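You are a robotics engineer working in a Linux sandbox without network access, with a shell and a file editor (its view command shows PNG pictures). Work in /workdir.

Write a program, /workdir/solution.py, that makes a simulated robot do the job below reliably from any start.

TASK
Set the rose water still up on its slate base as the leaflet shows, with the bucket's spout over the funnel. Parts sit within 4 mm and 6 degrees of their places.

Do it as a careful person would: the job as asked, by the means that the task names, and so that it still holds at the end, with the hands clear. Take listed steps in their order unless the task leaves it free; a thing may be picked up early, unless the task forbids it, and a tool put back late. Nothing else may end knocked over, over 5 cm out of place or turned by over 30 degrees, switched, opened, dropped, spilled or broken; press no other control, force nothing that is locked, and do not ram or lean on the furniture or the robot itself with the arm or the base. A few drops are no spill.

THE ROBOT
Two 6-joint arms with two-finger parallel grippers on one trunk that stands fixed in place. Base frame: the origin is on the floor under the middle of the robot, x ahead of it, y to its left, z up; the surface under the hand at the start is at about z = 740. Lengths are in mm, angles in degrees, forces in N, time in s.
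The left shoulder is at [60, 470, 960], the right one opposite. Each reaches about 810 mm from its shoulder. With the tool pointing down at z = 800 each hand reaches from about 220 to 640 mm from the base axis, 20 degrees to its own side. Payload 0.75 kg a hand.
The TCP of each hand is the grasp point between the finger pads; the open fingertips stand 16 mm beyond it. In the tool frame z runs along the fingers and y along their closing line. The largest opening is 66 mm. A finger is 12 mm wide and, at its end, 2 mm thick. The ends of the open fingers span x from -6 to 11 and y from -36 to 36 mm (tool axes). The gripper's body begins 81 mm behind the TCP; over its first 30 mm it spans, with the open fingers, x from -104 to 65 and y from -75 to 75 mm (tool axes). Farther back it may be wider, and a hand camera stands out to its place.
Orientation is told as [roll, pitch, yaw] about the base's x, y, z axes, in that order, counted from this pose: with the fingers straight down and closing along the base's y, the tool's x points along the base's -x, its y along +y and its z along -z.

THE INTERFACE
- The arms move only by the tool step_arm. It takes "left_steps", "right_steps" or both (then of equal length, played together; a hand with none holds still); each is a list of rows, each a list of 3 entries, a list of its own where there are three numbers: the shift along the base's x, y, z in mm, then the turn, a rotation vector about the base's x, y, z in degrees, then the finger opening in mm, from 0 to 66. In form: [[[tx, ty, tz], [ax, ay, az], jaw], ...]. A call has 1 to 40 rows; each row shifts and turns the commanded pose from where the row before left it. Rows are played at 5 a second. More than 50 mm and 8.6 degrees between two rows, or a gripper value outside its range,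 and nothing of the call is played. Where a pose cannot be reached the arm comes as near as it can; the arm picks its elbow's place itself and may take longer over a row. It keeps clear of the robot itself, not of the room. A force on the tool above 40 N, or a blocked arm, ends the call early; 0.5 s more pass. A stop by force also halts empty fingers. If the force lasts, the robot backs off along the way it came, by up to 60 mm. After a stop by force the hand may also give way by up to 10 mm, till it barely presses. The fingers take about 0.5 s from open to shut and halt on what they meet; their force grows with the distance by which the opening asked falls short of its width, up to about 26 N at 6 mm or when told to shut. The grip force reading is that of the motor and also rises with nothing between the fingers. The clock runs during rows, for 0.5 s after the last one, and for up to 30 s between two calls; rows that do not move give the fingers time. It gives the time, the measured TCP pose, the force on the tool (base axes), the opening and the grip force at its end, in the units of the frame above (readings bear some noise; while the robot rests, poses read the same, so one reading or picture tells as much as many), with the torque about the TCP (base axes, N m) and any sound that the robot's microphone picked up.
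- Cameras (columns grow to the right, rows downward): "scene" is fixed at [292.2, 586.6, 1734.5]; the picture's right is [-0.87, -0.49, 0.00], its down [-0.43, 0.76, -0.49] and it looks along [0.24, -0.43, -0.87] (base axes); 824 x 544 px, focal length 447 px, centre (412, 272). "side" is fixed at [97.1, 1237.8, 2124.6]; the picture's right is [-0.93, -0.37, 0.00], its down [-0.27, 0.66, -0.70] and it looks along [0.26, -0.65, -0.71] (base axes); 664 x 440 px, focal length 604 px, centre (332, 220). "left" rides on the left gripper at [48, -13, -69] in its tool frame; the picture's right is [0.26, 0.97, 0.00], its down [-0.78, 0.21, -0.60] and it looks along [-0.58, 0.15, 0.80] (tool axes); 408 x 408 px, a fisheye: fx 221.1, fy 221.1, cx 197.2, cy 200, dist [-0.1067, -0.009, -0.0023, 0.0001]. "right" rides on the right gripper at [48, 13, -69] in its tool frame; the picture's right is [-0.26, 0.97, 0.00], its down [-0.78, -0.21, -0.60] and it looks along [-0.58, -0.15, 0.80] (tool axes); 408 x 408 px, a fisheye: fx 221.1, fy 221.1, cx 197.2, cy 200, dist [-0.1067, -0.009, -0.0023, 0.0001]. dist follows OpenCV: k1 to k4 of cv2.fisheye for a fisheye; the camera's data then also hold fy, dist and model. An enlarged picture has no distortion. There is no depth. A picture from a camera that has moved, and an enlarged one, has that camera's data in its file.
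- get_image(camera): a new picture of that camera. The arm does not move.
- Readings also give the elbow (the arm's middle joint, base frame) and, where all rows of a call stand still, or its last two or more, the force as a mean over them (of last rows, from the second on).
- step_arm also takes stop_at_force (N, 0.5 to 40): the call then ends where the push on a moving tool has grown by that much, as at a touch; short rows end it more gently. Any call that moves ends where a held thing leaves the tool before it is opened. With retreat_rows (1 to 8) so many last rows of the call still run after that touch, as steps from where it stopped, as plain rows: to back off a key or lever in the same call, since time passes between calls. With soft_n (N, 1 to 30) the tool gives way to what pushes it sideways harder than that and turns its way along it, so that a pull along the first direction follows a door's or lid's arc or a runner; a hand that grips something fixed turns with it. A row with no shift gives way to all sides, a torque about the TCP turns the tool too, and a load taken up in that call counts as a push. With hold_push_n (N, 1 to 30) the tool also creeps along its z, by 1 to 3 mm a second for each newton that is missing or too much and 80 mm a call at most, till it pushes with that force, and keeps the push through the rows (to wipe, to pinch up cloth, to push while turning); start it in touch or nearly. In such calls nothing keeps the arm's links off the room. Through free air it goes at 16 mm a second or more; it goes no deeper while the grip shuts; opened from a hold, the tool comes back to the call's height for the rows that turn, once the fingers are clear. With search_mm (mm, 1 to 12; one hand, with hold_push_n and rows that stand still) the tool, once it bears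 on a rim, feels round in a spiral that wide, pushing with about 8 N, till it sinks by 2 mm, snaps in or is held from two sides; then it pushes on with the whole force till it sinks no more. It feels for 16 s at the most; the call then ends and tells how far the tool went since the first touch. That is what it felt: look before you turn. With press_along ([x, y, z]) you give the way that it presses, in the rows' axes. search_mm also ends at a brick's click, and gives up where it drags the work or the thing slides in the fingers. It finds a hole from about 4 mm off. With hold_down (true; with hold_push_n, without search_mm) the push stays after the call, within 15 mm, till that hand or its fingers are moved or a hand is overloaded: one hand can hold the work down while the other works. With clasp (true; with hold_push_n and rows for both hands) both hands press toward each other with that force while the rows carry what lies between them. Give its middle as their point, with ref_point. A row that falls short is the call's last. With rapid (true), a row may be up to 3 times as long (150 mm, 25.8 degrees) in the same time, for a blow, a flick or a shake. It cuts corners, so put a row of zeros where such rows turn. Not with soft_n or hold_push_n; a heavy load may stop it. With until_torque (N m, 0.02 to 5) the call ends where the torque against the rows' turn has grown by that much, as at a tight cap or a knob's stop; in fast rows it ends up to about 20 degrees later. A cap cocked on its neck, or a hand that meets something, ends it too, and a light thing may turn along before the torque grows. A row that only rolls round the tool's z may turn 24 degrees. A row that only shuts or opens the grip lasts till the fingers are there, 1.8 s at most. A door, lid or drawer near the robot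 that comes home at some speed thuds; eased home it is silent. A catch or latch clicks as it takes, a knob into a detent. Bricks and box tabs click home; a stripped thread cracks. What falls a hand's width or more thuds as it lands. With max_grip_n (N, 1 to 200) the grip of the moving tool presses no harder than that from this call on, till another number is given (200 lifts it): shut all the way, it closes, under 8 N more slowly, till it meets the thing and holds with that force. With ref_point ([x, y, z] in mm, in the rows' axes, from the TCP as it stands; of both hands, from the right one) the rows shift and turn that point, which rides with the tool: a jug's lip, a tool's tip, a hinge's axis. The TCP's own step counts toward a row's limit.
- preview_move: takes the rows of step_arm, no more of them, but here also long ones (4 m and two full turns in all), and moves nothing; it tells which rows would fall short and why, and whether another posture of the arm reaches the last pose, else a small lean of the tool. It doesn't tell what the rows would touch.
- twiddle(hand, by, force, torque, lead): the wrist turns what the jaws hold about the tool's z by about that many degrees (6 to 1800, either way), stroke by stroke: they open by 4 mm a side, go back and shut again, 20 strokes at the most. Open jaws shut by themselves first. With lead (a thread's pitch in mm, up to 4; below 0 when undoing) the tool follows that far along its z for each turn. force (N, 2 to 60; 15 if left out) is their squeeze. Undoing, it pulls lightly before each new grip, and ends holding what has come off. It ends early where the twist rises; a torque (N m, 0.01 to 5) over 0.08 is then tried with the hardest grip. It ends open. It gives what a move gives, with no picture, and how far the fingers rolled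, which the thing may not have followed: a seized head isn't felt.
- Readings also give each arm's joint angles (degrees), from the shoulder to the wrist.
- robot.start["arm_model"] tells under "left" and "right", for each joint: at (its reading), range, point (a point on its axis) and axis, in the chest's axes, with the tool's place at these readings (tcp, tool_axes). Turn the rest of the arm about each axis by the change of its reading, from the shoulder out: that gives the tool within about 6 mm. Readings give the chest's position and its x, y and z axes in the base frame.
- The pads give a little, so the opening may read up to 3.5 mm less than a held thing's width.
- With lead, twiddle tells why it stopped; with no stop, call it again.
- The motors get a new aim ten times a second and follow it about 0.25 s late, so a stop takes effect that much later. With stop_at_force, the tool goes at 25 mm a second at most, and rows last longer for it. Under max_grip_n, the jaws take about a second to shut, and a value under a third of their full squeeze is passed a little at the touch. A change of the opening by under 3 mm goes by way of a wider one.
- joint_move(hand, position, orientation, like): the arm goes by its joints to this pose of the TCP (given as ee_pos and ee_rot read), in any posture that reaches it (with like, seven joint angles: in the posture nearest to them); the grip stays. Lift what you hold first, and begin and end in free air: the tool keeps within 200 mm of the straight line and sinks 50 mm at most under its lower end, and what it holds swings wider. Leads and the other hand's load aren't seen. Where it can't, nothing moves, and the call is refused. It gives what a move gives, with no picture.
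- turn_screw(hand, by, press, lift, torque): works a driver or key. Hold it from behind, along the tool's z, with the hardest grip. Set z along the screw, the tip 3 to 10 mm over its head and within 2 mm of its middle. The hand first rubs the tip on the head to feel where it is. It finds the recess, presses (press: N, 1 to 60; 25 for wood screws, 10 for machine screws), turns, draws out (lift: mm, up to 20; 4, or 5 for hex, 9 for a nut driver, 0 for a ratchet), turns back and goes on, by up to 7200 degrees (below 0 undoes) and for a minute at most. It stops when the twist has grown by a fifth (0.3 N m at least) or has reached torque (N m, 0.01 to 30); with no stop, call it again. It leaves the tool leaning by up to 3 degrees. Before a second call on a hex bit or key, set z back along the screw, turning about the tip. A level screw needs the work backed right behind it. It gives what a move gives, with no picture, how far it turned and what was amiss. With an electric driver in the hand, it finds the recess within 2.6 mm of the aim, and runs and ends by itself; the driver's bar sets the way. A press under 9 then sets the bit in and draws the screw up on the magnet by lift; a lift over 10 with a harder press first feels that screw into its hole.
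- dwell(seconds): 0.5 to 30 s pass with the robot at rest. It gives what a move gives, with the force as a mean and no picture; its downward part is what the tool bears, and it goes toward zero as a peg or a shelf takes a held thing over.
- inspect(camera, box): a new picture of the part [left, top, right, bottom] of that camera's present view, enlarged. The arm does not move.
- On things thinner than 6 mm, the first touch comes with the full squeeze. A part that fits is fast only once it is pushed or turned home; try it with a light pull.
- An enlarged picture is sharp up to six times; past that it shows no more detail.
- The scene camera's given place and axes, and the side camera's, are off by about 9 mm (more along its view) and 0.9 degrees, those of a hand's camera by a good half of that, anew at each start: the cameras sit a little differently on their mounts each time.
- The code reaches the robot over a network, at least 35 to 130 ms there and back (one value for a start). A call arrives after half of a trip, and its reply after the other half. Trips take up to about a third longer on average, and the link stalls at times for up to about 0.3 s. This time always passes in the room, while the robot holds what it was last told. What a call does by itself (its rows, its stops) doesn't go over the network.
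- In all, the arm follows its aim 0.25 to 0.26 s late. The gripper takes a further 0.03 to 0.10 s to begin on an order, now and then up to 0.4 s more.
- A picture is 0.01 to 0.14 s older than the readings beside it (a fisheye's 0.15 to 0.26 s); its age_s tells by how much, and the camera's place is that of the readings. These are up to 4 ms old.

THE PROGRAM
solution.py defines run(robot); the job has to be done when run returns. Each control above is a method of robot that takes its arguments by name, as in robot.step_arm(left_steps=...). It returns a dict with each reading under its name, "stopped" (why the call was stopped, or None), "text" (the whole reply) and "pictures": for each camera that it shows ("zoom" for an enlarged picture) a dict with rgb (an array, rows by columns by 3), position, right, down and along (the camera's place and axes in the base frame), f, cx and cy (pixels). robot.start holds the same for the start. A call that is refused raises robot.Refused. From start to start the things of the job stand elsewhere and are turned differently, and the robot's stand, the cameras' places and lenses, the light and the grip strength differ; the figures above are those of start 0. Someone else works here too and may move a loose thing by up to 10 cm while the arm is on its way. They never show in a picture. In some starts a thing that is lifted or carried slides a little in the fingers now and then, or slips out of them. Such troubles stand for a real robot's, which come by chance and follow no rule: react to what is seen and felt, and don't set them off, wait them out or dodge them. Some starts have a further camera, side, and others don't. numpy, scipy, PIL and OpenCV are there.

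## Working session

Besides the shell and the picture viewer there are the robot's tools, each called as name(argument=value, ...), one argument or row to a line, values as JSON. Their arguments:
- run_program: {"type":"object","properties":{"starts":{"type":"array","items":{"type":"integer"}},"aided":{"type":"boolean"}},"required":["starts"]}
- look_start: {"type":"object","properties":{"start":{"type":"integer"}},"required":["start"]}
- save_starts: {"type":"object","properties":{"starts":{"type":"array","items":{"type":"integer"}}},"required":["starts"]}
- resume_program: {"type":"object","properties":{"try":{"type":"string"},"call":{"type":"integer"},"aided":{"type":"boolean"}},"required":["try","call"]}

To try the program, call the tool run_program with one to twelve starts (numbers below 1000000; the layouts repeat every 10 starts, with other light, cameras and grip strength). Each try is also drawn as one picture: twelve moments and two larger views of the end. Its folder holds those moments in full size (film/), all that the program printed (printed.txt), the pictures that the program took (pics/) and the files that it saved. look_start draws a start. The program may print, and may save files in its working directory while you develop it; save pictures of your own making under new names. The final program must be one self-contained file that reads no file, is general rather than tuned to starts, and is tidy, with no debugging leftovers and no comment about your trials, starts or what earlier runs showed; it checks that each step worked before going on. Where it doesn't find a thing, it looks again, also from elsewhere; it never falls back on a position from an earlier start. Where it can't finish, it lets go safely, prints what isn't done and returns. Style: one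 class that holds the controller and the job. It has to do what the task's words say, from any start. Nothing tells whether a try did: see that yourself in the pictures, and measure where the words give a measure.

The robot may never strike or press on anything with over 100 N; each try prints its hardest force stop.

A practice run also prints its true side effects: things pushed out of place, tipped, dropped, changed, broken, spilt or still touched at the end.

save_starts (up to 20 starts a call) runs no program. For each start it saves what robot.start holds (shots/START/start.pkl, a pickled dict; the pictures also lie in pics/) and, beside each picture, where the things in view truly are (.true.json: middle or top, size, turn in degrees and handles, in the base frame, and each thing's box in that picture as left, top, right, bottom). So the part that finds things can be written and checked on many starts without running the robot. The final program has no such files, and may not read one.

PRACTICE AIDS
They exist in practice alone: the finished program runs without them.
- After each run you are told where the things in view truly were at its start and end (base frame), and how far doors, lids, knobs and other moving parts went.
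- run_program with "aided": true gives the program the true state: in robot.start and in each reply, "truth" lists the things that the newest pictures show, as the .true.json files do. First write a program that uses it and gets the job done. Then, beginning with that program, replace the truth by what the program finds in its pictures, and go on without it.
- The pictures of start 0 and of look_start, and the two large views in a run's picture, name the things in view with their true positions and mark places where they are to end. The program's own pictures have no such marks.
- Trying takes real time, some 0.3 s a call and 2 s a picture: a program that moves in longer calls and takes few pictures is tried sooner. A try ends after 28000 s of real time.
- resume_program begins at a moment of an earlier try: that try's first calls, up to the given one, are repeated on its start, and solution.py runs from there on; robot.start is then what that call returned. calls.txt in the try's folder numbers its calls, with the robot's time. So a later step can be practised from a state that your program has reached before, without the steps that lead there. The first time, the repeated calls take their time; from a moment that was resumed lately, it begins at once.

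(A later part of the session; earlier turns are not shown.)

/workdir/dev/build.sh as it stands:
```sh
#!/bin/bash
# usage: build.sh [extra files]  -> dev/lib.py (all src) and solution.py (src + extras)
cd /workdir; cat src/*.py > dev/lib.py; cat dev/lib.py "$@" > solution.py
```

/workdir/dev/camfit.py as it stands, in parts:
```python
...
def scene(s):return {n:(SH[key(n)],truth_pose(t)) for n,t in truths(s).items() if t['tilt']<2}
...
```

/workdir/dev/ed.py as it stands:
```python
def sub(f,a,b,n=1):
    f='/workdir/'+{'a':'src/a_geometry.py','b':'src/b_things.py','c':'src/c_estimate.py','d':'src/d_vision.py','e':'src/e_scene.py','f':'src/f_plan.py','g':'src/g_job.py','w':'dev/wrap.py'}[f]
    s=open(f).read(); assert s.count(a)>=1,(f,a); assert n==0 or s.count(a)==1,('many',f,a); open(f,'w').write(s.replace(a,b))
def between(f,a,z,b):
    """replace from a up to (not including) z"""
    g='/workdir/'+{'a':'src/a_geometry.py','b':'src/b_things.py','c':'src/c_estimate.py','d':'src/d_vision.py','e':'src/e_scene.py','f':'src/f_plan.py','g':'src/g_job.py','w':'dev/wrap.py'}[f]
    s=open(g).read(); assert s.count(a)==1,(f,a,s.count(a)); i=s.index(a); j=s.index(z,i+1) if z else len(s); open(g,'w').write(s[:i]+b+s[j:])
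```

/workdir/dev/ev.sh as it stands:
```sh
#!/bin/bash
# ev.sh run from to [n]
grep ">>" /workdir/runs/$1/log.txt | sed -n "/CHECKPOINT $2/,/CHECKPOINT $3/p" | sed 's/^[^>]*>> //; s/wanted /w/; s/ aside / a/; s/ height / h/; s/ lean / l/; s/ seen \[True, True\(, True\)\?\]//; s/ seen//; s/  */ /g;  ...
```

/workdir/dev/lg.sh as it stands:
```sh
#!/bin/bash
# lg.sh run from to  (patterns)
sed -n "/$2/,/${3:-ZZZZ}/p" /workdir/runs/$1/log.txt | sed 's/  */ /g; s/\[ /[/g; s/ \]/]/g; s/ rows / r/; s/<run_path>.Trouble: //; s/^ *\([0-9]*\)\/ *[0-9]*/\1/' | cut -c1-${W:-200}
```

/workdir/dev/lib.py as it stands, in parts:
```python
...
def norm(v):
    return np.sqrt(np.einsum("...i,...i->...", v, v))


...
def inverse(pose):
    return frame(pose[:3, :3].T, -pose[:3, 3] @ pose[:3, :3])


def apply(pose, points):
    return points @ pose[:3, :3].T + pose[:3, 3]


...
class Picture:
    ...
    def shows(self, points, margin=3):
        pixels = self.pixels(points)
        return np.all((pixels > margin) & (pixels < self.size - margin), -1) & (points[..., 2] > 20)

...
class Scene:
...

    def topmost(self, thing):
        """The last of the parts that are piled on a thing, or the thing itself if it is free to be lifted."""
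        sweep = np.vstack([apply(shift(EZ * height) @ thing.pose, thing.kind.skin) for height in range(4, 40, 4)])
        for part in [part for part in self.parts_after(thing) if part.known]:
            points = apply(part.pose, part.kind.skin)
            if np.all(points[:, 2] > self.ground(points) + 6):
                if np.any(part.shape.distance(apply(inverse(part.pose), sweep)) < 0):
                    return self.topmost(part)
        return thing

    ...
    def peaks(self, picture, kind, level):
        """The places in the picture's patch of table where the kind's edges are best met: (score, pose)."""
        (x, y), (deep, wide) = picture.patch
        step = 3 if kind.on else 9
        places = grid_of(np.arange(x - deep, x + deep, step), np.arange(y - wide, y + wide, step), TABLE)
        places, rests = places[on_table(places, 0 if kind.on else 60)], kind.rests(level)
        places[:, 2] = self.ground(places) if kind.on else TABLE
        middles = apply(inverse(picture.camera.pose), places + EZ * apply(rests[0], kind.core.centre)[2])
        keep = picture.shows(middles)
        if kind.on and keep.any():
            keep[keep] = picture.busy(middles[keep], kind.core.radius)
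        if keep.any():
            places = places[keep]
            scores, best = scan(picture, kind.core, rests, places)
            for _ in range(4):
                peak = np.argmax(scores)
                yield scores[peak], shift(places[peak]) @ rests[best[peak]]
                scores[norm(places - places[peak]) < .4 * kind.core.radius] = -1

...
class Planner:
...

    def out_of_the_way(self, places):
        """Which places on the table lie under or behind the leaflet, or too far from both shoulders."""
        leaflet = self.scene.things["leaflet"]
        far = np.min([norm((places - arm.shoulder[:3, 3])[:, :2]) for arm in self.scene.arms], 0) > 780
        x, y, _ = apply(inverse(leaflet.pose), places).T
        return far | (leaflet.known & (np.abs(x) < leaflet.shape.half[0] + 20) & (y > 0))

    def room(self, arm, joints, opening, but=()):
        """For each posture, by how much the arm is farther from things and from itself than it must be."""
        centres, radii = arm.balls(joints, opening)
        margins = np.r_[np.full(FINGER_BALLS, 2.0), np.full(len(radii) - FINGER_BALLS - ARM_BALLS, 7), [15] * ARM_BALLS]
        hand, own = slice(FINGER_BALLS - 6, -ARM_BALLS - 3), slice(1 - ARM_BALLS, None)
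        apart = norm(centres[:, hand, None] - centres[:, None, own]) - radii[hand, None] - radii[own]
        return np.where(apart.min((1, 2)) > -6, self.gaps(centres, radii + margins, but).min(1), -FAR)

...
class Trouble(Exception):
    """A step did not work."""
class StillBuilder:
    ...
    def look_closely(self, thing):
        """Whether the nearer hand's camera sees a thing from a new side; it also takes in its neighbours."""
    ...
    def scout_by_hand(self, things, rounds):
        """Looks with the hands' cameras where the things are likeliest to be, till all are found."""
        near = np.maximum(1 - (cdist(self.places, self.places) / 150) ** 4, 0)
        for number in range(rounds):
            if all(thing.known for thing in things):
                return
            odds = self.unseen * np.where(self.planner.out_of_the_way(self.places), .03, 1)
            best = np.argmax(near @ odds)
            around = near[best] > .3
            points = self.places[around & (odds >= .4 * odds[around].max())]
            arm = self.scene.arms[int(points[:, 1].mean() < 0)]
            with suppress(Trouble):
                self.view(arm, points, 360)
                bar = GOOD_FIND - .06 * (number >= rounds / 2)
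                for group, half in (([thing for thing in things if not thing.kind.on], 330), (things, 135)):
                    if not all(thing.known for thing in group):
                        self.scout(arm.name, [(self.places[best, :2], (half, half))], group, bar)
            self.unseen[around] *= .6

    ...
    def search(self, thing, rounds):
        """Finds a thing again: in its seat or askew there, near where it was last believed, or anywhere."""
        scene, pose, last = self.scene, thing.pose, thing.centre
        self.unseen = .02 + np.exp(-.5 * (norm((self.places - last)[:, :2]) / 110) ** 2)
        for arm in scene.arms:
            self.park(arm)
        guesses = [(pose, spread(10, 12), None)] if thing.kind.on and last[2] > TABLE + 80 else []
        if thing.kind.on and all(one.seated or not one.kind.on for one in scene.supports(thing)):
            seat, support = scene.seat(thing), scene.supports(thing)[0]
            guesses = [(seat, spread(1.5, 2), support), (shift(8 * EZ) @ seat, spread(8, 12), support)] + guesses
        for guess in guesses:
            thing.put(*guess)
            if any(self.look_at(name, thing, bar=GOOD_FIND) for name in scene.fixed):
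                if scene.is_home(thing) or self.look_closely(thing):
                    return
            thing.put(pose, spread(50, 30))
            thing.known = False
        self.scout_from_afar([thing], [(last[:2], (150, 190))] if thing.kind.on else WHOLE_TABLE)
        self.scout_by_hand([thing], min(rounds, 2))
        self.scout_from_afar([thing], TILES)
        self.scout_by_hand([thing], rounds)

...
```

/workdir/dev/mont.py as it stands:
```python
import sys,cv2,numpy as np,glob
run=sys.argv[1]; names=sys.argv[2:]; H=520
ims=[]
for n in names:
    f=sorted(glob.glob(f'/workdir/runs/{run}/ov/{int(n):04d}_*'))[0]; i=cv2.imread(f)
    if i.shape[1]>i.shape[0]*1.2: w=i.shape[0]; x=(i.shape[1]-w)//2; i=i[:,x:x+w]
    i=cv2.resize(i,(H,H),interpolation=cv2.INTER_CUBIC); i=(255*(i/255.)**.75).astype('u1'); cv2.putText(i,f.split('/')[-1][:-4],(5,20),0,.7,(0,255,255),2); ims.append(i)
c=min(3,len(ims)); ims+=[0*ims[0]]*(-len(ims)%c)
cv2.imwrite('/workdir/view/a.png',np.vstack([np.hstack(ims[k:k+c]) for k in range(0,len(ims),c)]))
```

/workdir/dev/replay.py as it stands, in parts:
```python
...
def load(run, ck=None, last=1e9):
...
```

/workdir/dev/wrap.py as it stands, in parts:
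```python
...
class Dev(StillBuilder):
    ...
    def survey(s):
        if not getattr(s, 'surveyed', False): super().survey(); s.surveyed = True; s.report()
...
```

resume_program(
  try="019_start97",
  call=408,
)

```text
start 97: the program ran to its end; ended at 1316 s after 317 calls; force stops 0; side effects: none; picture: runs/020_start97/film.png
truly, at the start (base frame, mm): slate still base middle [488.0, -5.0, 757.0], turned -13.0 degrees; spirit burner middle [467.0, 375.0, 761.0], turned -5.0 degrees; brass wick holder middle [495.0, 448.0, 753.0], turned -69.0 degrees; black pot stand middle [594.0, 282.0, 777.0], turned 71.0 degrees; copper pot middle [443.0, 167.0, 788.0], turned -177.0 degrees; sieve plate middle [536.0, 151.0, 762.0], turned -137.0 degrees; copper column middle [615.0, 170.0, 785.0], turned 100.0 degrees; rose petal basket middle [518.0, 300.0, 778.0], turned -87.0 degrees; onion dome middle [621.0, 479.0, 771.0], turned -113.0 degrees; rose water bottle middle [316.0, -286.0, 786.0], turned -86.0 degrees; drip funnel middle [368.0, -160.0, 761.0], turned -83.0 degrees; wooden pillar middle [692.0, -175.0, 808.0], turned -167.0 degrees; cooling bucket middle [605.0, -435.0, 790.0], turned -169.0 degrees; cooling coil middle [490.0, -165.0, 786.0], turned 118.0 degrees; arched steam pipe middle [420.0, -275.0, 768.0], turned 98.0 degrees; cooler parts board middle [494.0, -352.0, 752.0], turned -91.0 degrees
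truly, at the end (base frame, mm): slate still base middle [488.0, -5.0, 757.0], turned -13.0 degrees; spirit burner middle [399.0, 16.0, 770.0], turned -37.0 degrees; brass wick holder middle [400.0, 16.0, 784.0], turned -121.0 degrees; black pot stand middle [399.0, 15.0, 786.0], turned 24.0 degrees; copper pot middle [399.0, 15.0, 841.0], turned 161.0 degrees; sieve plate middle [399.0, 14.0, 877.0], turned -152.0 degrees; copper column middle [399.0, 14.0, 904.0], turned 80.0 degrees; rose petal basket middle [400.0, 15.0, 923.0], turned -119.0 degrees; onion dome middle [400.0, 14.0, 959.0], turned -170.0 degrees; rose water bottle middle [586.0, -27.0, 804.0], turned -58.0 degrees; drip funnel middle [586.0, -26.0, 851.0], turned 117.0 degrees; wooden pillar middle [472.0, -51.0, 782.0], turned 11.0 degrees; cooling bucket middle [392.0, -140.0, 781.0], turned -1.0 degrees; cooling coil middle [488.0, -182.0, 786.0], turned 141.0 degrees; arched steam pipe middle [420.0, -275.0, 768.0], turned 98.0 degrees
the place for the bucket is not where it was
no grip takes the funnel to its place
no grip takes the funnel to its place
no grip takes the funnel to its place
no grip takes the funnel to its place
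no grip takes the funnel to its place
no grip takes the funnel to its place
no grip takes the funnel to its place
no grip takes the funnel to its place
Traceback (most recent call last):
  File "solution.py", line 2201, in run
    self.assemble()
    ~~~~~~~~~~~~~^^
  File "solution.py", line 2188, in assemble
    self.install(todo[0])
    ~~~~~~~~~~~~^^^^^^^^^
  File "solution.py", line 2305, in install
    if t.name == CONF.get('stop') or time.time() - T0 > CONF.get('limit', 1e9): raise KeyError('dev stop')
                                                                                ^^^^^^^^^^^^^^^^^^^^^^^^^^
KeyError: 'dev stop'
end 1818s cpu 154 calls 725 seated 9
```

```bash
cd /workdir; W=4500 dev/ev.sh 020_start97 bucket NONE 70 | sed 's/burn [^;]*dome [^ ]*//g'; grep planned runs/020_start97/log.txt | head -12
```

```text
CHECKPOINT bucket3 call 408;found coil L0 [ 489.5 -183.4 786.6] tilt 0 q0.79 -> T 0.70;found bucket L1 [ 536. -126.8 768.1] tilt 76 q0.44 -> F 0.44;found bucket L1 [ 578.7 -146. 762.1] tilt 90 q0.65 -> T 0.69;PICK bucket right width 58 tilt 45 cost 2.4 at [ 578.6 -146.5 761.4] q [ 17.2 58.7 67.3 65. 61.4 108.2];in hand: shift [-0.9 -0.2 -0.3] turn [ 0. -0.1 0. ] width 57.8;CHECKPOINT bucket4 call 445;ALIGN scene;ALIGN side;PICK bucket right width 58 tilt 30 cost 0.0 at [ 369.2 -117. 781.4] q [ 37.4 42.6 77.3 23. 80. -136.9];in hand: shift [-0.8 -0. 0.5] turn [ 0.1 -0.4 -0.1] width 58.1;w35.7 a0.9 h34.4 l0.3 [T, ?];w35.7 a1.3 h34.8 l0.7 [T, F];w35.7 a1.1 h34.9 l0.9 [T, F];TROUBLE the place for the bucket is not where it was;STILL  bottle2 call 500;ALIGN scene;ALIGN side;found funnel L2 [735.2 -79.2 763.3] tilt 94 q0.50 -> T 0.65;found bottle L1 [684.8 -92.7 762.4] tilt 91 q0.71 -> T 0.66;PICK bottle right width 44 tilt 135 cost 6.6 at [684.7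 -92.5 762.5] q [31.9 68.4 41.8 -4. 23.8 24.6];in hand: shift [ 0.7 -0. 0.1] turn [ 0. -0.2 -0.4] width 43.1;CHECKPOINT bottle3 call 542;found funnel L2 [855.9 90.7 763.5] tilt 84 q0.59 -> T 0.54;PICK bottle right width 17.6 tilt 75 cost 0.0 at [ 589.2 -163.2 766.2] q [ 39. 60.4 46.9 -15.7 61.8 -65.7];in hand: shift [ 0.3 -0.1 -0. ] turn [-0. -0.1 0.1] width 17.4;w35.0 a3.6 h31.8 l1.0 [T, ?];w35.0 a3.2 h31.6 l1.1;w35.0 a3.4 h31.5 l1.1;w15.0 a4.5 h11.7 l1.1;w15.0 a2.2 h11.0 l0.9;w15.0 a0.6 h13.6 l0.3 [T, ?];w15.0 a0.5 h13.6 l0.3;w15.0 a0.6 h13.6 l0.3;w3.0 a0.3 h2.3 l0.1;w-2.0 a0.8 h0.7 l0.3;check a0.5 h0.2 l0.2;check a0.4 h0.3 l0.1;check a0.4 h0.3 l0.1;CHECKPOINT funnel2 call 579;TROUBLE no grip takes the funnel to its place;STILL  bott 0.3/0.2/0.1;CHECKPOINT funnel3 call 599;TROUBLE no grip takes the funnel to its place;STILL  bott 0.3/0.3/0.1;CHECKPOINT funnel4 call 617;TROUBLE no grip takes the funnel to its place;STILL  bott 0.3/0.3/0.1;CHECKPOINT funnel5 call 635;TROUBLE no grip takes the funnel to its place;STILL  bott 0.3/0.3/0.1;CHECKPOINT funnel6 call 653;TROUBLE no grip takes the funnel to its place;STILL  bott 0.3/0.3/0.1;CHECKPOINT funnel7 call 671;TROUBLE no grip takes the funnel to its place;STILL  bott 0.3/0.4/0.1;CHECKPOINT funnel8 call 689;TROUBLE no grip takes the funnel to its place;STILL  bott 0.3/0.4/0.1;CHECKPOINT funnel9 call 707;TROUBLE no grip takes the funnel to its place;STILL  bott 0.3/0.4/0.1;CHECKPOINT funnel10 call 725;

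 864/ 24 planned bucket ('bucket', array([ 370., -140.,  740.]))
 960/ 40 planned bucket ('bucket', None)
1184/ 85 planned bottle ('bottle', array([ 601.8, -204.5,  763.5]))
1310/ 95 planned bottle ('bottle', None)
1433/106 planned funnel NOTHING
1490/113 planned funnel NOTHING
1537/119 planned funnel NOTHING
1581/125 planned funnel NOTHING
1631/131 planned funnel NOTHING
1679/138 planned funnel NOTHING
1727/144 planned funnel NOTHING
1774/151 planned funnel NOTHING
```

View /workdir/runs/020_start97/film.png

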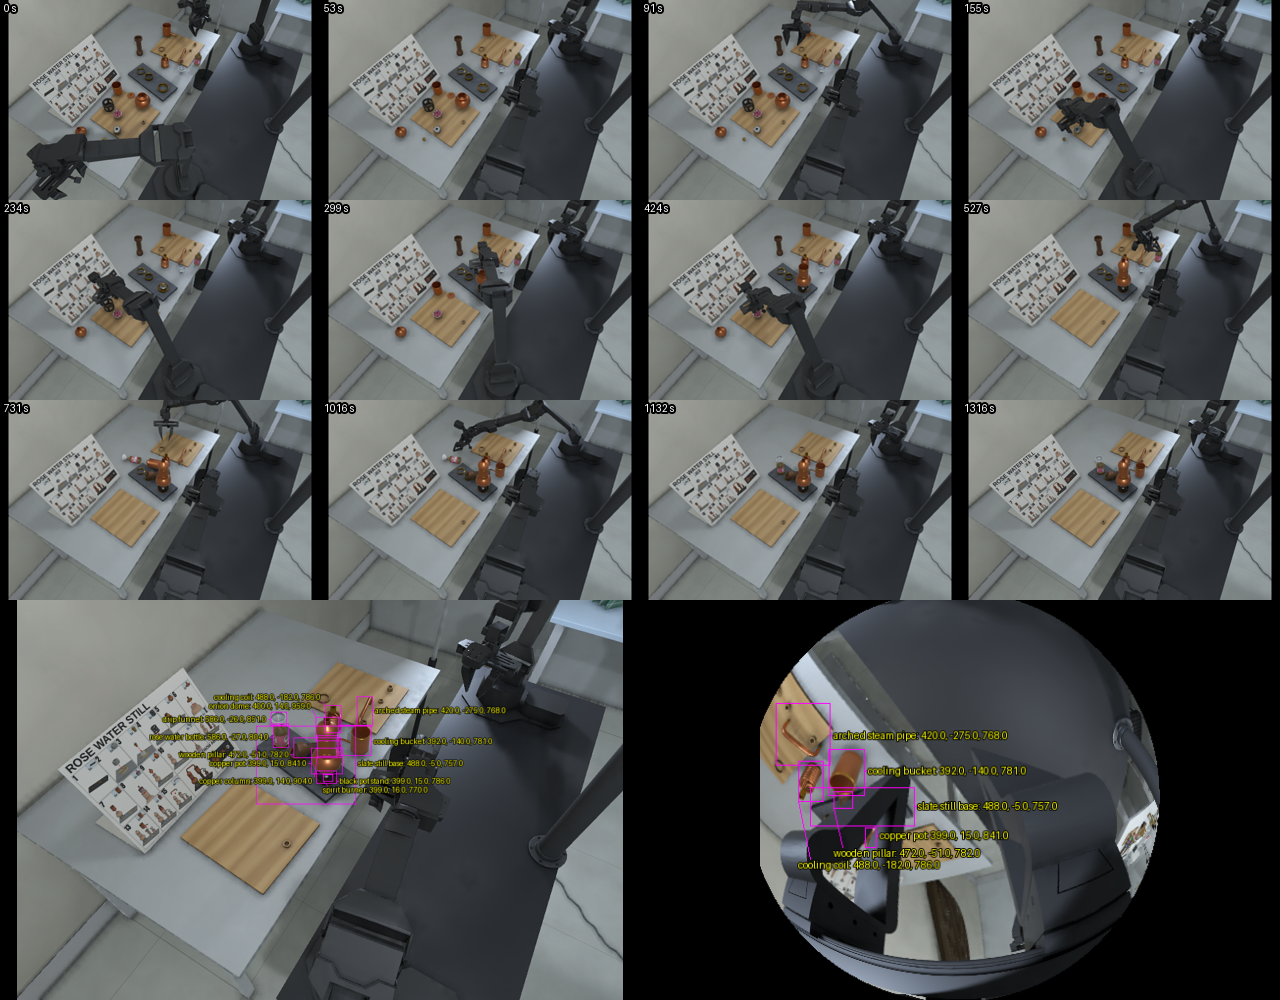

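```bash
cd /workdir; W=150 dev/lg.sh 020_start97 'CHECKPOINT funnel2' 'CHECKPOINT funnel3' | grep -v "^[0-9]* #" | head -12; grep -B3 "found funnel" runs/020_start97/log.txt | cut -c1-150;  n=$(grep -B1 "found funnel" runs/020_start97/log.txt | grep -o "0[0-9]*_[a-z]*" | cut -c1-4); m=$(W=150 dev/lg.sh 020_start97 'CHECKPOINT funnel2' 'CHECKPOINT funnel3' | grep "_left\|_right" | grep -o "0[0-9]*_[a-z]*" | cut -c1-4 | head -1); python dev/mont.py 020_start97 $n $m
```

```text
1426 >> CHECKPOINT funnel2 call 579
1431 0580_scene | funnel ? q0.00 s0.00
1433 planned funnel NOTHING
1452 0581_scene | slate + q0.50 s0.63 x8 d0.0 | bucket + q0.69 s1.00 x0 d0.0 | coil + q0.79 s0.36 x1 d0.1 | pipe + q0.76 s0.86 x1 d0.0
1452 >> TROUBLE no grip takes the funnel to its place
1463 0586_scene | slate + q0.43 s0.70 x1 d0.0
1465 0587_side | slate + q0.55 s0.69 x1 d0.0
1467 0588_scene | burner ? q0.78 s0.12
1469 0589_side | burner ? q0.66 s0.12
1470 0590_scene | stand ? q0.34 s0.37
1472 0591_side | stand + q0.46 s0.28 x9 d0.0
1474 0592_scene | pot + q0.72 s0.57 x3 d0.0
1147/ 68   0513_scene  | slate + q0.61 s0.73 x6 d0.0 | boiler  + q0.95 s0.32 x0 d0.0 | cooler  + q0.64 s0.81 x1 d0.0 | leaflet + q0.89 s0.49 x1 d0.0 |
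1156/ 72   0514_side  | slate + q0.55 s0.76 x2 d0.0 | boiler  + q0.77 s0.52 x5 d0.0 | cooler  + q0.65 s0.54 x1 d0.0 | leaflet + q0.76 s0.44 x1 d0.0 | 
1156/ 72   0515_side  | funnel + q0.65 s1.00 x4 d2.3
1156/ 72 >> found funnel L2 [735.2 -79.2 763.3] tilt 94 q0.50 -> True 0.65
--
1302/ 92   0547_scene  | slate + q0.58 s0.66 x5 d0.0 | boiler  + q0.95 s0.09 x0 d0.0 | cooler  + q0.73 s0.40 x4 d0.0 | leaflet + q0.88 s0.49 x1 d0.1 |
1309/ 95   0548_side  | slate + q0.53 s0.72 x2 d0.0 | boiler  + q0.87 s0.27 x15 d0.0 | cooler  + q0.65 s0.50 x1 d0.0 | leaflet + q0.75 s0.47 x1 d0.0 |
1309/ 95   0549_side  | funnel + q0.54 s0.75 x0 d0.3
1309/ 95 >> found funnel L2 [855.9  90.7 763.5] tilt 84 q0.59 -> True 0.54
```

View /workdir/view/a.png

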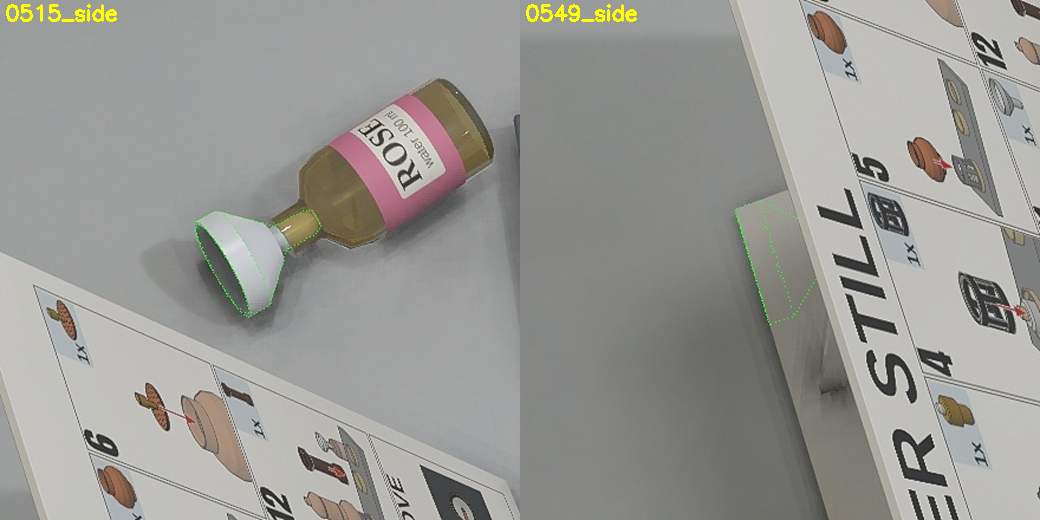

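```bash
cd /workdir/dev; export OMP_NUM_THREADS=1 OPENBLAS_NUM_THREADS=1; cat > e3.py <<'E'
from ed import *
between('f','    def out_of_the_way(self, places):','    def room(','')
sub('e','''    def topmost(self, thing):''','''    def out_of_the_way(self, places):
        """Which places on the table lie under or behind the leaflet, or too far from both shoulders."""
        leaflet = self.things["leaflet"]
        far = np.min([norm((places - arm.shoulder[:3, 3])[:, :2]) for arm in self.arms], 0) > 810
        x, y, _ = apply(inverse(leaflet.pose), places).T
        return far | (leaflet.known & (np.abs(x) < leaflet.shape.half[0]) & (y > 5))

    def topmost(self, thing):''')
sub('e','''        keep = picture.shows(middles)
        if kind.on and keep.any():
''','''        keep = picture.shows(middles) & ~(self.out_of_the_way(places) & bool(kind.on))
        if kind.on and keep.any():
''')
sub('g','np.where(self.planner.out_of_the_way(self.places), .03, 1)','np.where(self.scene.out_of_the_way(self.places), .03, 1)')
sub('g','''            self.look_closely(thing)
            raise Trouble(f"no grip''','''            thing.known = bool(self.look_closely(thing))
            raise Trouble(f"no grip''')
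E
python e3.py; ./build.sh dev/wrap.py; echo '{"limit":3600}' > conf.json; cat t_same.py | head -20; timeout 500 python - <<'E'
from replay import *
m,b,r=load('019_start94',None,24)
try: b.survey()
except Diverged as e: print(e)
print([t.name for t in b.scene.things.values() if not t.known])
E
```

```text
from replay import *
import replay
m,b,r=load(sys.argv[1],None,int(sys.argv[2]))
orig=Robot.__getattr__
def ga(s,name):
    f=orig(s,name)
    def call(**k):
        rep=f(**k); rk=s.rec[s.n][2]
        flat=lambda d: np.array([float(x) for x in __import__('re').findall(r'-?\d+\.?\d*(?:e-?\d+)?',repr(d))])
        a,c=flat(k),flat(rk)
        if a.shape!=c.shape or np.abs(a-c).max()>1e-3: raise Diverged(s.n,name,str(k)[:200],str(rk)[:200])
        return rep
    return call
Robot.__getattr__=ga
try: b.run()
except Diverged as e: print('diverged',e)
(25, 'inspect')
['stand', 'pillar', 'bucket']
```

run_program(
  starts=[100,101,102,103,104,105,106,107,108,109],
)

```text
start 100: the program ran to its end; ended at 823 s after 483 calls; force stops 0; side effects: none; picture: runs/021_start100/film.png
truly, at the start (base frame, mm): slate still base middle [510.0, -20.0, 757.0], turned -90.0 degrees; spirit burner middle [366.0, 314.0, 761.0], turned 114.0 degrees; brass wick holder middle [391.0, 89.0, 753.0], turned 150.0 degrees; black pot stand middle [506.0, 487.0, 768.0], turned 179.0 degrees; copper pot middle [527.0, 209.0, 788.0], turned -71.0 degrees; sieve plate middle [625.0, 261.0, 760.0], turned -4.0 degrees; copper column middle [446.0, 367.0, 785.0], turned -76.0 degrees; rose petal basket middle [604.0, 353.0, 778.0], turned 134.0 degrees; onion dome middle [635.0, 63.0, 771.0], turned -4.0 degrees; rose water bottle middle [579.0, -359.0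, 795.0], turned 155.0 degrees; drip funnel middle [618.0, -244.0, 770.0], turned -120.0 degrees; wooden pillar middle [616.0, -510.0, 808.0], turned -138.0 degrees; cooling bucket middle [498.0, -234.0, 790.0], turned 25.0 degrees; cooling coil middle [678.0, -70.0, 786.0], turned 141.0 degrees; arched steam pipe middle [472.0, -403.0, 773.0], turned 102.0 degrees; boiler parts board middle [471.0, 294.0, 748.0], turned -90.0 degrees
truly, at the end (base frame, mm): slate still base middle [510.0, -20.0, 757.0], turned -90.0 degrees; spirit burner middle [510.0, 72.0, 770.0], turned 121.0 degrees; brass wick holder middle [510.0, 71.0, 784.0], turned 150.0 degrees; black pot stand middle [510.0, 72.0, 786.0], turned 128.0 degrees; copper pot middle [510.0, 72.0, 841.0], turned -87.0 degrees; sieve plate middle [511.0, 72.0, 877.0], turned -25.0 degrees; copper column middle [510.0, 72.0, 904.0], turned -97.0 degrees; rose petal basket middle [511.0, 72.0, 923.0], turned 106.0 degrees; onion dome middle [510.0, 72.0, 959.0], turned -93.0 degrees; rose water bottle middle [511.0, -120.0, 804.0], turned 180.0 degrees; drip funnel middle [510.0, -120.0, 851.0], turned -105.0 degrees; wooden pillar middle [510.0, -48.0, 826.0], turned -83.0 degrees; cooling bucket middle [510.0, -71.0, 924.0], turned -90.0 degrees; cooling coil middle [511.0, -48.0, 943.0], turned 145.0 degrees; arched steam pipe middle [510.0, 11.0, 1002.0], turned -89.0 degrees
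survey 243s cpu 39 []
The still is set up.
end 1588s cpu 210 calls 483 seated 14

start 101: the program ran to its end; ended at 1012 s after 617 calls; force stops 0; side effects: none; picture: runs/021_start101/film.png
truly, at the start (base frame, mm): slate still base middle [654.0, -107.0, 757.0], turned -6.0 degrees; spirit burner middle [505.0, 17.0, 752.0], turned 65.0 degrees; brass wick holder middle [355.0, 283.0, 762.0], turned 48.0 degrees; black pot stand middle [362.0, 435.0, 768.0], turned 126.0 degrees; copper pot middle [388.0, 3.0, 779.0], turned -19.0 degrees; sieve plate middle [453.0, 230.0, 762.0], turned -90.0 degrees; copper column middle [498.0, 460.0, 766.0], turned -1.0 degrees; rose petal basket middle [622.0, 62.0, 769.0], turned -111.0 degrees; onion dome middle [690.0, 349.0, 764.0], turned 112.0 degrees; rose water bottle middle [410.0, -359.0, 795.0], turned 128.0 degrees; drip funnel middle [703.0, -313.0, 761.0], turned 69.0 degrees; wooden pillar middle [772.0, -396.0, 808.0], turned -139.0 degrees; cooling bucket middle [523.0, -327.0, 790.0], turned -21.0 degrees; cooling coil middle [317.0, -374.0, 786.0], turned 104.0 degrees; arched steam pipe middle [417.0, -491.0, 768.0], turned 129.0 degrees; boiler parts board middle [490.0, 245.0, 748.0], turned -90.0 degrees
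truly, at the end (base frame, mm): slate still base middle [654.0, -107.0, 757.0], turned -6.0 degrees; spirit burner middle [562.0, -98.0, 770.0], turned 49.0 degrees; brass wick holder middle [562.0, -98.0, 784.0], turned 7.0 degrees; black pot stand middle [562.0, -98.0, 786.0], turned -15.0 degrees; copper pot middle [563.0, -98.0, 841.0], turned -37.0 degrees; sieve plate middle [563.0, -99.0, 877.0], turned 166.0 degrees; copper column middle [564.0, -98.0, 904.0], turned -166.0 degrees; rose petal basket middle [564.0, -99.0, 923.0], turned -126.0 degrees; onion dome middle [563.0, -98.0, 959.0], turned 91.0 degrees; rose water bottle middle [753.0, -117.0, 804.0], turned 24.0 degrees; drip funnel middle [753.0, -118.0, 851.0], turned 52.0 degrees; wooden pillar middle [682.0, -110.0, 826.0], turned -110.0 degrees; cooling bucket middle [704.0, -112.0, 924.0], turned -6.0 degrees; cooling coil middle [682.0, -110.0, 943.0], turned -123.0 degrees; arched steam pipe middle [623.0, -104.0, 1002.0], turned -6.0 degrees
survey 274s cpu 49 []
The still is set up.
end 1942s cpu 244 calls 617 seated 14

start 102: the program ran to its end; ended at 995 s after 502 calls; force stops 0; side effects: none; picture: runs/021_start102/film.png
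truly, at the start (base frame, mm): slate still base middle [537.0, -17.0, 757.0], turned 85.0 degrees; spirit burner middle [355.0, -149.0, 752.0], turned 59.0 degrees; brass wick holder middle [607.0, 277.0, 753.0], turned -34.0 degrees; black pot stand middle [284.0, 412.0, 773.0], turned 30.0 degrees; copper pot middle [425.0, 230.0, 788.0], turned -90.0 degrees; sieve plate middle [306.0, 120.0, 753.0], turned -49.0 degrees; copper column middle [581.0, 459.0, 776.0], turned 148.0 degrees; rose petal basket middle [379.0, 436.0, 774.0], turned -164.0 degrees; onion dome middle [639.0, 208.0, 769.0], turned -76.0 degrees; rose water bottle middle [433.0, -340.0, 795.0], turned 12.0 degrees; drip funnel middle [304.0, -291.0, 770.0], turned -115.0 degrees; wooden pillar middle [579.0, -393.0, 817.0], turned 150.0 degrees; cooling bucket middle [313.0, -529.0, 764.0], turned -172.0 degrees; cooling coil middle [567.0, -511.0, 786.0], turned 112.0 degrees; arched steam pipe middle [367.0, -2.0, 764.0], turned -144.0 degrees; boiler parts board middle [440.0, 295.0, 748.0], turned -90.0 degrees
truly, at the end (base frame, mm): slate still base middle [537.0, -17.0, 757.0], turned 85.0 degrees; spirit burner middle [527.0, -108.0, 770.0], turned 38.0 degrees; brass wick holder middle [528.0, -109.0, 784.0], turned -116.0 degrees; black pot stand middle [529.0, -109.0, 786.0], turned 153.0 degrees; copper pot middle [528.0, -109.0, 841.0], turned -18.0 degrees; sieve plate middle [528.0, -108.0, 877.0], turned -91.0 degrees; copper column middle [528.0, -110.0, 904.0], turned 163.0 degrees; rose petal basket middle [529.0, -110.0, 923.0], turned 26.0 degrees; onion dome middle [529.0, -109.0, 959.0], turned -61.0 degrees; rose water bottle middle [546.0, 83.0, 804.0],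 turned -70.0 degrees; drip funnel middle [545.0, 82.0, 851.0], turned 97.0 degrees; wooden pillar middle [540.0, 11.0, 826.0], turned 55.0 degrees; cooling bucket middle [542.0, 34.0, 924.0], turned 84.0 degrees; cooling coil middle [540.0, 11.0, 943.0], turned -96.0 degrees; arched steam pipe middle [534.0, -49.0, 1002.0], turned -95.0 degrees
survey 320s cpu 63 []
the burner is not where it was
The still is set up.
end 1787s cpu 228 calls 502 seated 14

start 103: the program ran to its end; ended at 911 s after 490 calls; force stops 0; side effects: none; picture: runs/021_start103/film.png
truly, at the start (base frame, mm): slate still base middle [514.0, -120.0, 757.0], turned -89.0 degrees; spirit burner middle [399.0, -165.0, 752.0], turned 167.0 degrees; brass wick holder middle [432.0, 212.0, 762.0], turned -114.0 degrees; black pot stand middle [400.0, 340.0, 775.0], turned -112.0 degrees; copper pot middle [450.0, 109.0, 788.0], turned -94.0 degrees; sieve plate middle [382.0, -42.0, 753.0], turned -56.0 degrees; copper column middle [547.0, 419.0, 766.0], turned 177.0 degrees; rose petal basket middle [584.0, 157.0, 778.0], turned 80.0 degrees; onion dome middle [492.0, 208.0, 780.0], turned -5.0 degrees; rose water bottle middle [743.0, -533.0, 786.0], turned -180.0 degrees; drip funnel middle [354.0, -345.0, 770.0], turned -73.0 degrees; wooden pillar middle [593.0, -629.0, 764.0], turned -7.0 degrees; cooling bucket middle [419.0, -542.0, 792.0], turned 141.0 degrees; cooling coil middle [375.0, -243.0, 786.0], turned 157.0 degrees; arched steam pipe middle [733.0, -263.0, 764.0], turned -130.0 degrees; cooler parts board middle [479.0, -437.0, 752.0], turned -88.0 degrees
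truly, at the end (base frame, mm): slate still base middle [514.0, -120.0, 757.0], turned -89.0 degrees; spirit burner middle [512.0, -29.0, 770.0], turned 166.0 degrees; brass wick holder middle [512.0, -29.0, 784.0], turned -158.0 degrees; black pot stand middle [512.0, -28.0, 786.0], turned 84.0 degrees; copper pot middle [512.0, -29.0, 841.0], turned -103.0 degrees; sieve plate middle [513.0, -29.0, 877.0], turned -41.0 degrees; copper column middle [513.0, -29.0, 904.0], turned 6.0 degrees; rose petal basket middle [514.0, -29.0, 923.0], turned 5.0 degrees; onion dome middle [513.0, -29.0, 959.0], turned -111.0 degrees; rose water bottle middle [516.0, -221.0, 804.0], turned -144.0 degrees; drip funnel middle [516.0, -221.0, 851.0], turned -70.0 degrees; wooden pillar middle [515.0, -148.0, 826.0], turned -20.0 degrees; cooling bucket middle [515.0, -170.0, 924.0], turned -89.0 degrees; cooling coil middle [515.0, -148.0, 943.0], turned -68.0 degrees; arched steam pipe middle [514.0, -88.0, 1002.0], turned -89.0 degrees
survey 293s cpu 52 ['funnel [ 6.  -2.5  0.9] t10/0']
The still is set up.
end 1755s cpu 239 calls 490 seated 14

start 104: the program ran to its end; ended at 999 s after 519 calls; force stops 0; side effects: none; picture: runs/021_start104/film.png
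truly, at the start (base frame, mm): slate still base middle [510.0, -70.0, 757.0], turned -90.0 degrees; spirit burner middle [663.0, -89.0, 752.0], turned -23.0 degrees; brass wick holder middle [428.0, 112.0, 753.0], turned -100.0 degrees; black pot stand middle [331.0, 305.0, 774.0], turned -36.0 degrees; copper pot middle [504.0, 261.0, 788.0], turned 27.0 degrees; sieve plate middle [383.0, 60.0, 753.0], turned -9.0 degrees; copper column middle [493.0, 365.0, 785.0], turned 81.0 degrees; rose petal basket middle [376.0, 459.0, 769.0], turned -95.0 degrees; onion dome middle [617.0, 267.0, 780.0], turned -41.0 degrees; rose water bottle middle [453.0, -265.0, 795.0], turned -62.0 degrees; drip funnel middle [471.0, -381.0, 770.0], turned -116.0 degrees; wooden pillar middle [624.0, -596.0, 764.0], turned -1.0 degrees; cooling bucket middle [712.0, -288.0, 764.0], turned 70.0 degrees; cooling coil middle [349.0, -34.0, 786.0], turned 91.0 degrees; arched steam pipe middle [406.0, -108.0, 764.0], turned -98.0 degrees; boiler parts board middle [490.0, 245.0, 748.0], turned -90.0 degrees
truly, at the end (base frame, mm): slate still base middle [510.0, -70.0, 757.0], turned -90.0 degrees; spirit burner middle [510.0, 23.0, 770.0], turned 0.0 degrees; brass wick holder middle [510.0, 23.0, 784.0], turned 143.0 degrees; black pot stand middle [510.0, 22.0, 786.0], turned 97.0 degrees; copper pot middle [510.0, 22.0, 841.0], turned 21.0 degrees; sieve plate middle [510.0, 22.0, 877.0], turned -19.0 degrees; copper column middle [510.0, 22.0, 904.0], turned 78.0 degrees; rose petal basket middle [509.0, 23.0, 923.0], turned -10.0 degrees; onion dome middle [509.0, 22.0, 959.0], turned -66.0 degrees; rose water bottle middle [511.0, -170.0, 804.0], turned -55.0 degrees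; drip funnel middle [510.0, -170.0, 851.0], turned -86.0 degrees; wooden pillar middle [510.0, -98.0, 826.0], turned 46.0 degrees; cooling bucket middle [510.0, -121.0, 924.0], turned -90.0 degrees; cooling coil middle [510.0, -98.0, 943.0], turned 80.0 degrees; arched steam pipe middle [509.0, -38.0, 1002.0], turned -90.0 degrees
survey 256s cpu 45 []
the burner is not where it was
The still is set up.
end 1817s cpu 249 calls 519 seated 14

start 105: the program ran to its end; ended at 922 s after 485 calls; force stops 0; side effects: none; picture: runs/021_start105/film.png
truly, at the start (base frame, mm): slate still base middle [450.0, -104.0, 757.0], turned 3.0 degrees; spirit burner middle [343.0, 241.0, 761.0], turned 29.0 degrees; brass wick holder middle [351.0, 362.0, 748.0], turned -68.0 degrees; black pot stand middle [560.0, 151.0, 777.0], turned -65.0 degrees; copper pot middle [425.0, 130.0, 788.0], turned -90.0 degrees; sieve plate middle [477.0, 277.0, 762.0], turned 0.0 degrees; copper column middle [416.0, 427.0, 776.0], turned 115.0 degrees; rose petal basket middle [369.0, 20.0, 769.0], turned -63.0 degrees; onion dome middle [517.0, 34.0, 771.0], turned -6.0 degrees; rose water bottle middle [523.0, -502.0, 795.0], turned 60.0 degrees; drip funnel middle [624.0, -633.0, 761.0], turned 39.0 degrees; wooden pillar middle [370.0, -642.0, 808.0], turned 123.0 degrees; cooling bucket middle [338.0, -424.0, 790.0], turned 54.0 degrees; cooling coil middle [472.0, -245.0, 786.0], turned 121.0 degrees; arched steam pipe middle [329.0, -243.0, 764.0], turned -39.0 degrees; cooler parts board middle [440.0, -435.0, 752.0], turned -90.0 degrees
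truly, at the end (base frame, mm): slate still base middle [450.0, -104.0, 757.0], turned 3.0 degrees; spirit burner middle [359.0, -109.0, 770.0], turned 139.0 degrees; brass wick holder middle [359.0, -109.0, 784.0], turned 91.0 degrees; black pot stand middle [358.0, -110.0, 786.0], turned -101.0 degrees; copper pot middle [359.0, -110.0, 841.0], turned -113.0 degrees; sieve plate middle [360.0, -110.0, 877.0], turned 93.0 degrees; copper column middle [359.0, -110.0, 904.0], turned -169.0 degrees; rose petal basket middle [359.0, -110.0, 923.0], turned -64.0 degrees; onion dome middle [359.0, -111.0, 959.0], turned -10.0 degrees; rose water bottle middle [550.0, -97.0, 804.0], turned 100.0 degrees; drip funnel middle [550.0, -97.0, 851.0], turned 91.0 degrees; wooden pillar middle [478.0, -102.0, 826.0], turned -159.0 degrees; cooling bucket middle [500.0, -101.0, 924.0], turned 3.0 degrees; cooling coil middle [477.0, -102.0, 943.0], turned 119.0 degrees; arched steam pipe middle [418.0, -106.0, 1002.0], turned 4.0 degrees; boiler parts board middle [440.0, 195.0, 748.0], turned -90.0 degrees
survey 305s cpu 57 ['bucket [-37.6 -33.1   0.5] t0/0']
The still is set up.
end 1663s cpu 223 calls 485 seated 14

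start 106: the program ran to its end; ended at 1093 s after 568 calls; force stops 0; side effects: none; picture: runs/021_start106/film.png
truly, at the start (base frame, mm): slate still base middle [583.0, -78.0, 757.0], turned 173.0 degrees; spirit burner middle [555.0, 208.0, 761.0], turned 158.0 degrees; brass wick holder middle [310.0, 66.0, 753.0], turned 124.0 degrees; black pot stand middle [479.0, 487.0, 768.0], turned 60.0 degrees; copper pot middle [524.0, 353.0, 788.0], turned -73.0 degrees; sieve plate middle [307.0, 482.0, 753.0], turned 29.0 degrees; copper column middle [503.0, 52.0, 776.0], turned -11.0 degrees; rose petal basket middle [329.0, 335.0, 778.0], turned 13.0 degrees; onion dome middle [580.0, 61.0, 771.0], turned -3.0 degrees; rose water bottle middle [333.0, -113.0, 786.0], turned -47.0 degrees; drip funnel middle [306.0, -458.0, 753.0], turned 108.0 degrees; wooden pillar middle [637.0, -265.0, 808.0], turned -57.0 degrees; cooling bucket middle [443.0, -217.0, 790.0], turned -2.0 degrees; cooling coil middle [665.0, -375.0, 786.0], turned 80.0 degrees; arched steam pipe middle [318.0, -317.0, 768.0], turned -37.0 degrees; boiler parts board middle [440.0, 295.0, 748.0], turned -90.0 degrees
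truly, at the end (base frame, mm): slate still base middle [583.0, -78.0, 757.0], turned 173.0 degrees; spirit burner middle [675.0, -90.0, 770.0], turned 151.0 degrees; brass wick holder middle [675.0, -91.0, 784.0], turned 41.0 degrees; black pot stand middle [674.0, -89.0, 786.0], turned 16.0 degrees; copper pot middle [675.0, -89.0, 841.0], turned 130.0 degrees; sieve plate middle [675.0, -89.0, 877.0], turned -18.0 degrees; copper column middle [675.0, -89.0, 904.0], turned -36.0 degrees; rose petal basket middle [676.0, -89.0, 923.0], turned -8.0 degrees; onion dome middle [676.0, -89.0, 959.0], turned -14.0 degrees; rose water bottle middle [484.0, -66.0, 804.0], turned -43.0 degrees; drip funnel middle [484.0, -67.0, 851.0], turned -10.0 degrees; wooden pillar middle [556.0, -75.0, 826.0], turned -37.0 degrees; cooling bucket middle [533.0, -72.0, 925.0], turned 173.0 degrees; cooling coil middle [556.0, -74.0, 943.0], turned 125.0 degrees; arched steam pipe middle [616.0, -82.0, 1002.0], turned 173.0 degrees; boiler parts board middle [440.0, 295.0, 748.0], turned -90.0 degrees
survey 243s cpu 39 []
The still is set up.
end 1882s cpu 249 calls 568 seated 14

start 107: the program ran to its end; ended at 787 s after 445 calls; force stops 0; side effects: none; picture: runs/021_start107/film.png
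truly, at the start (base frame, mm): slate still base middle [488.0, -5.0, 757.0], turned -13.0 degrees; spirit burner middle [467.0, 375.0, 761.0], turned -5.0 degrees; brass wick holder middle [495.0, 448.0, 753.0], turned -69.0 degrees; black pot stand middle [594.0, 282.0, 777.0], turned 71.0 degrees; copper pot middle [443.0, 167.0, 788.0], turned -177.0 degrees; sieve plate middle [536.0, 151.0, 762.0], turned -137.0 degrees; copper column middle [615.0, 170.0, 785.0], turned 100.0 degrees; rose petal basket middle [518.0, 300.0, 778.0], turned -87.0 degrees; onion dome middle [621.0, 479.0, 771.0], turned -113.0 degrees; rose water bottle middle [316.0, -286.0, 786.0], turned -86.0 degrees; drip funnel middle [368.0, -160.0, 761.0], turned -83.0 degrees; wooden pillar middle [692.0, -175.0, 808.0], turned -167.0 degrees; cooling bucket middle [605.0, -435.0, 790.0], turned -169.0 degrees; cooling coil middle [490.0, -165.0, 786.0], turned 118.0 degrees; arched steam pipe middle [420.0, -275.0, 768.0], turned 98.0 degrees; cooler parts board middle [494.0, -352.0, 752.0], turned -91.0 degrees
truly, at the end (base frame, mm): slate still base middle [488.0, -5.0, 757.0], turned -13.0 degrees; spirit burner middle [399.0, 16.0, 770.0], turned -40.0 degrees; brass wick holder middle [399.0, 16.0, 784.0], turned -109.0 degrees; black pot stand middle [399.0, 15.0, 786.0], turned 39.0 degrees; copper pot middle [399.0, 15.0, 841.0], turned 158.0 degrees; sieve plate middle [400.0, 15.0, 877.0], turned -164.0 degrees; copper column middle [399.0, 14.0, 904.0], turned 70.0 degrees; rose petal basket middle [399.0, 14.0, 923.0], turned -122.0 degrees; onion dome middle [399.0, 14.0, 959.0], turned -167.0 degrees; rose water bottle middle [586.0, -27.0, 804.0], turned 119.0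 degrees; drip funnel middle [586.0, -28.0, 851.0], turned -73.0 degrees; wooden pillar middle [516.0, -11.0, 826.0], turned -129.0 degrees; cooling bucket middle [538.0, -16.0, 924.0], turned -13.0 degrees; cooling coil middle [516.0, -10.0, 943.0], turned 34.0 degrees; arched steam pipe middle [457.0, 2.0, 1002.0], turned -12.0 degrees
survey 237s cpu 36 []
The still is set up.
end 1504s cpu 193 calls 445 seated 14

start 108: the program ran to its end; ended at 1161 s after 616 calls; force stops 0; side effects: none; picture: runs/021_start108/film.png
truly, at the start (base frame, mm): slate still base middle [641.0, 129.0, 757.0], turned -1.0 degrees; spirit burner middle [358.0, 401.0, 761.0], turned -105.0 degrees; brass wick holder middle [671.0, 393.0, 753.0], turned 1.0 degrees; black pot stand middle [328.0, 523.0, 774.0], turned -117.0 degrees; copper pot middle [318.0, 292.0, 782.0], turned 0.0 degrees; sieve plate middle [392.0, 189.0, 753.0], turned 133.0 degrees; copper column middle [476.0, 417.0, 785.0], turned -18.0 degrees; rose petal basket middle [490.0, 266.0, 769.0], turned -169.0 degrees; onion dome middle [464.0, 576.0, 780.0], turned -156.0 degrees; rose water bottle middle [478.0, -393.0, 786.0], turned -13.0 degrees; drip funnel middle [501.0, -271.0, 770.0], turned -156.0 degrees; wooden pillar middle [702.0, -389.0, 808.0], turned 33.0 degrees; cooling bucket middle [616.0, -105.0, 790.0], turned 51.0 degrees; cooling coil middle [634.0, 10.0, 786.0], turned -145.0 degrees; arched steam pipe middle [411.0, -133.0, 773.0], turned -23.0 degrees; boiler parts board middle [492.0, 456.0, 748.0], turned -87.0 degrees
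truly, at the end (base frame, mm): slate still base middle [640.0, 130.0, 757.0], turned -1.0 degrees; spirit burner middle [548.0, 132.0, 770.0], turned -84.0 degrees; brass wick holder middle [548.0, 131.0, 784.0], turned -32.0 degrees; black pot stand middle [548.0, 133.0, 786.0], turned -62.0 degrees; copper pot middle [548.0, 133.0, 841.0], turned -156.0 degrees; sieve plate middle [549.0, 132.0, 877.0], turned 143.0 degrees; copper column middle [548.0, 133.0, 904.0], turned -50.0 degrees; rose petal basket middle [549.0, 133.0, 923.0], turned -170.0 degrees; onion dome middle [548.0, 132.0, 959.0], turned -73.0 degrees; rose water bottle middle [741.0, 127.0, 804.0], turned -17.0 degrees; drip funnel middle [741.0, 127.0, 851.0], turned -52.0 degrees; wooden pillar middle [669.0, 129.0, 826.0], turned 103.0 degrees; cooling bucket middle [691.0, 129.0, 924.0], turned -1.0 degrees; cooling coil middle [669.0, 130.0, 943.0], turned 126.0 degrees; arched steam pipe middle [608.0, 131.0, 1002.0], turned -1.0 degrees; panel lamp button middle [370.0, -670.0, 1184.0], slid to -0.0 (shut 0.0, open 3.0)
truly, parts that move: panel lamp button slides from 0 (shut) to 3 (open) mm: -0 at the start, -0 to -0 on the way, -0 at the end
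survey 243s cpu 39 []
the basket is not where it was
The still is set up.
end 2078s cpu 253 calls 616 seated 14

start 109: the program ran to its end; ended at 810 s after 463 calls; force stops 0; side effects: none; picture: runs/021_start109/film.png
truly, at the start (base frame, mm): slate still base middle [460.0, -20.0, 757.0], turned -90.0 degrees; spirit burner middle [299.0, 0.0, 752.0], turned -125.0 degrees; brass wick holder middle [289.0, 480.0, 753.0], turned 126.0 degrees; black pot stand middle [355.0, 416.0, 777.0], turned -115.0 degrees; copper pot middle [626.0, -25.0, 779.0], turned -74.0 degrees; sieve plate middle [519.0, 433.0, 759.0], turned 156.0 degrees; copper column middle [590.0, 113.0, 776.0], turned -43.0 degrees; rose petal basket middle [534.0, 271.0, 778.0], turned -40.0 degrees; onion dome middle [341.0, 98.0, 771.0], turned 73.0 degrees; rose water bottle middle [638.0, -128.0, 786.0], turned 100.0 degrees; drip funnel middle [291.0, -484.0, 761.0], turned 19.0 degrees; wooden pillar middle [427.0, -514.0, 808.0], turned -14.0 degrees; cooling bucket middle [546.0, -295.0, 790.0], turned 73.0 degrees; cooling coil middle [331.0, -125.0, 786.0], turned -10.0 degrees; arched steam pipe middle [330.0, -335.0, 768.0], turned 19.0 degrees; boiler parts board middle [440.0, 295.0, 748.0], turned -90.0 degrees
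truly, at the end (base frame, mm): slate still base middle [460.0, -20.0, 757.0], turned -90.0 degrees; spirit burner middle [460.0, 71.0, 770.0], turned -102.0 degrees; brass wick holder middle [460.0, 72.0, 784.0], turned 89.0 degrees; black pot stand middle [461.0, 71.0, 786.0], turned -158.0 degrees; copper pot middle [461.0, 72.0, 841.0], turned -53.0 degrees; sieve plate middle [461.0, 71.0, 877.0], turned 96.0 degrees; copper column middle [461.0, 71.0, 904.0], turned -35.0 degrees; rose petal basket middle [461.0, 71.0, 923.0], turned -64.0 degrees; onion dome middle [461.0, 71.0, 959.0], turned 80.0 degrees; rose water bottle middle [460.0, -119.0, 804.0], turned 114.0 degrees; drip funnel middle [460.0, -119.0, 851.0], turned 78.0 degrees; wooden pillar middle [460.0, -48.0, 826.0], turned 39.0 degrees; cooling bucket middle [460.0, -71.0, 924.0], turned -90.0 degrees; cooling coil middle [460.0, -48.0, 943.0], turned 5.0 degrees; arched steam pipe middle [461.0, 12.0, 1002.0], turned -90.0 degrees; boiler parts board middle [440.0, 295.0, 748.0], turned -90.0 degrees
survey 292s cpu 57 []
The still is set up.
end 1550s cpu 213 calls 463 seated 14
```

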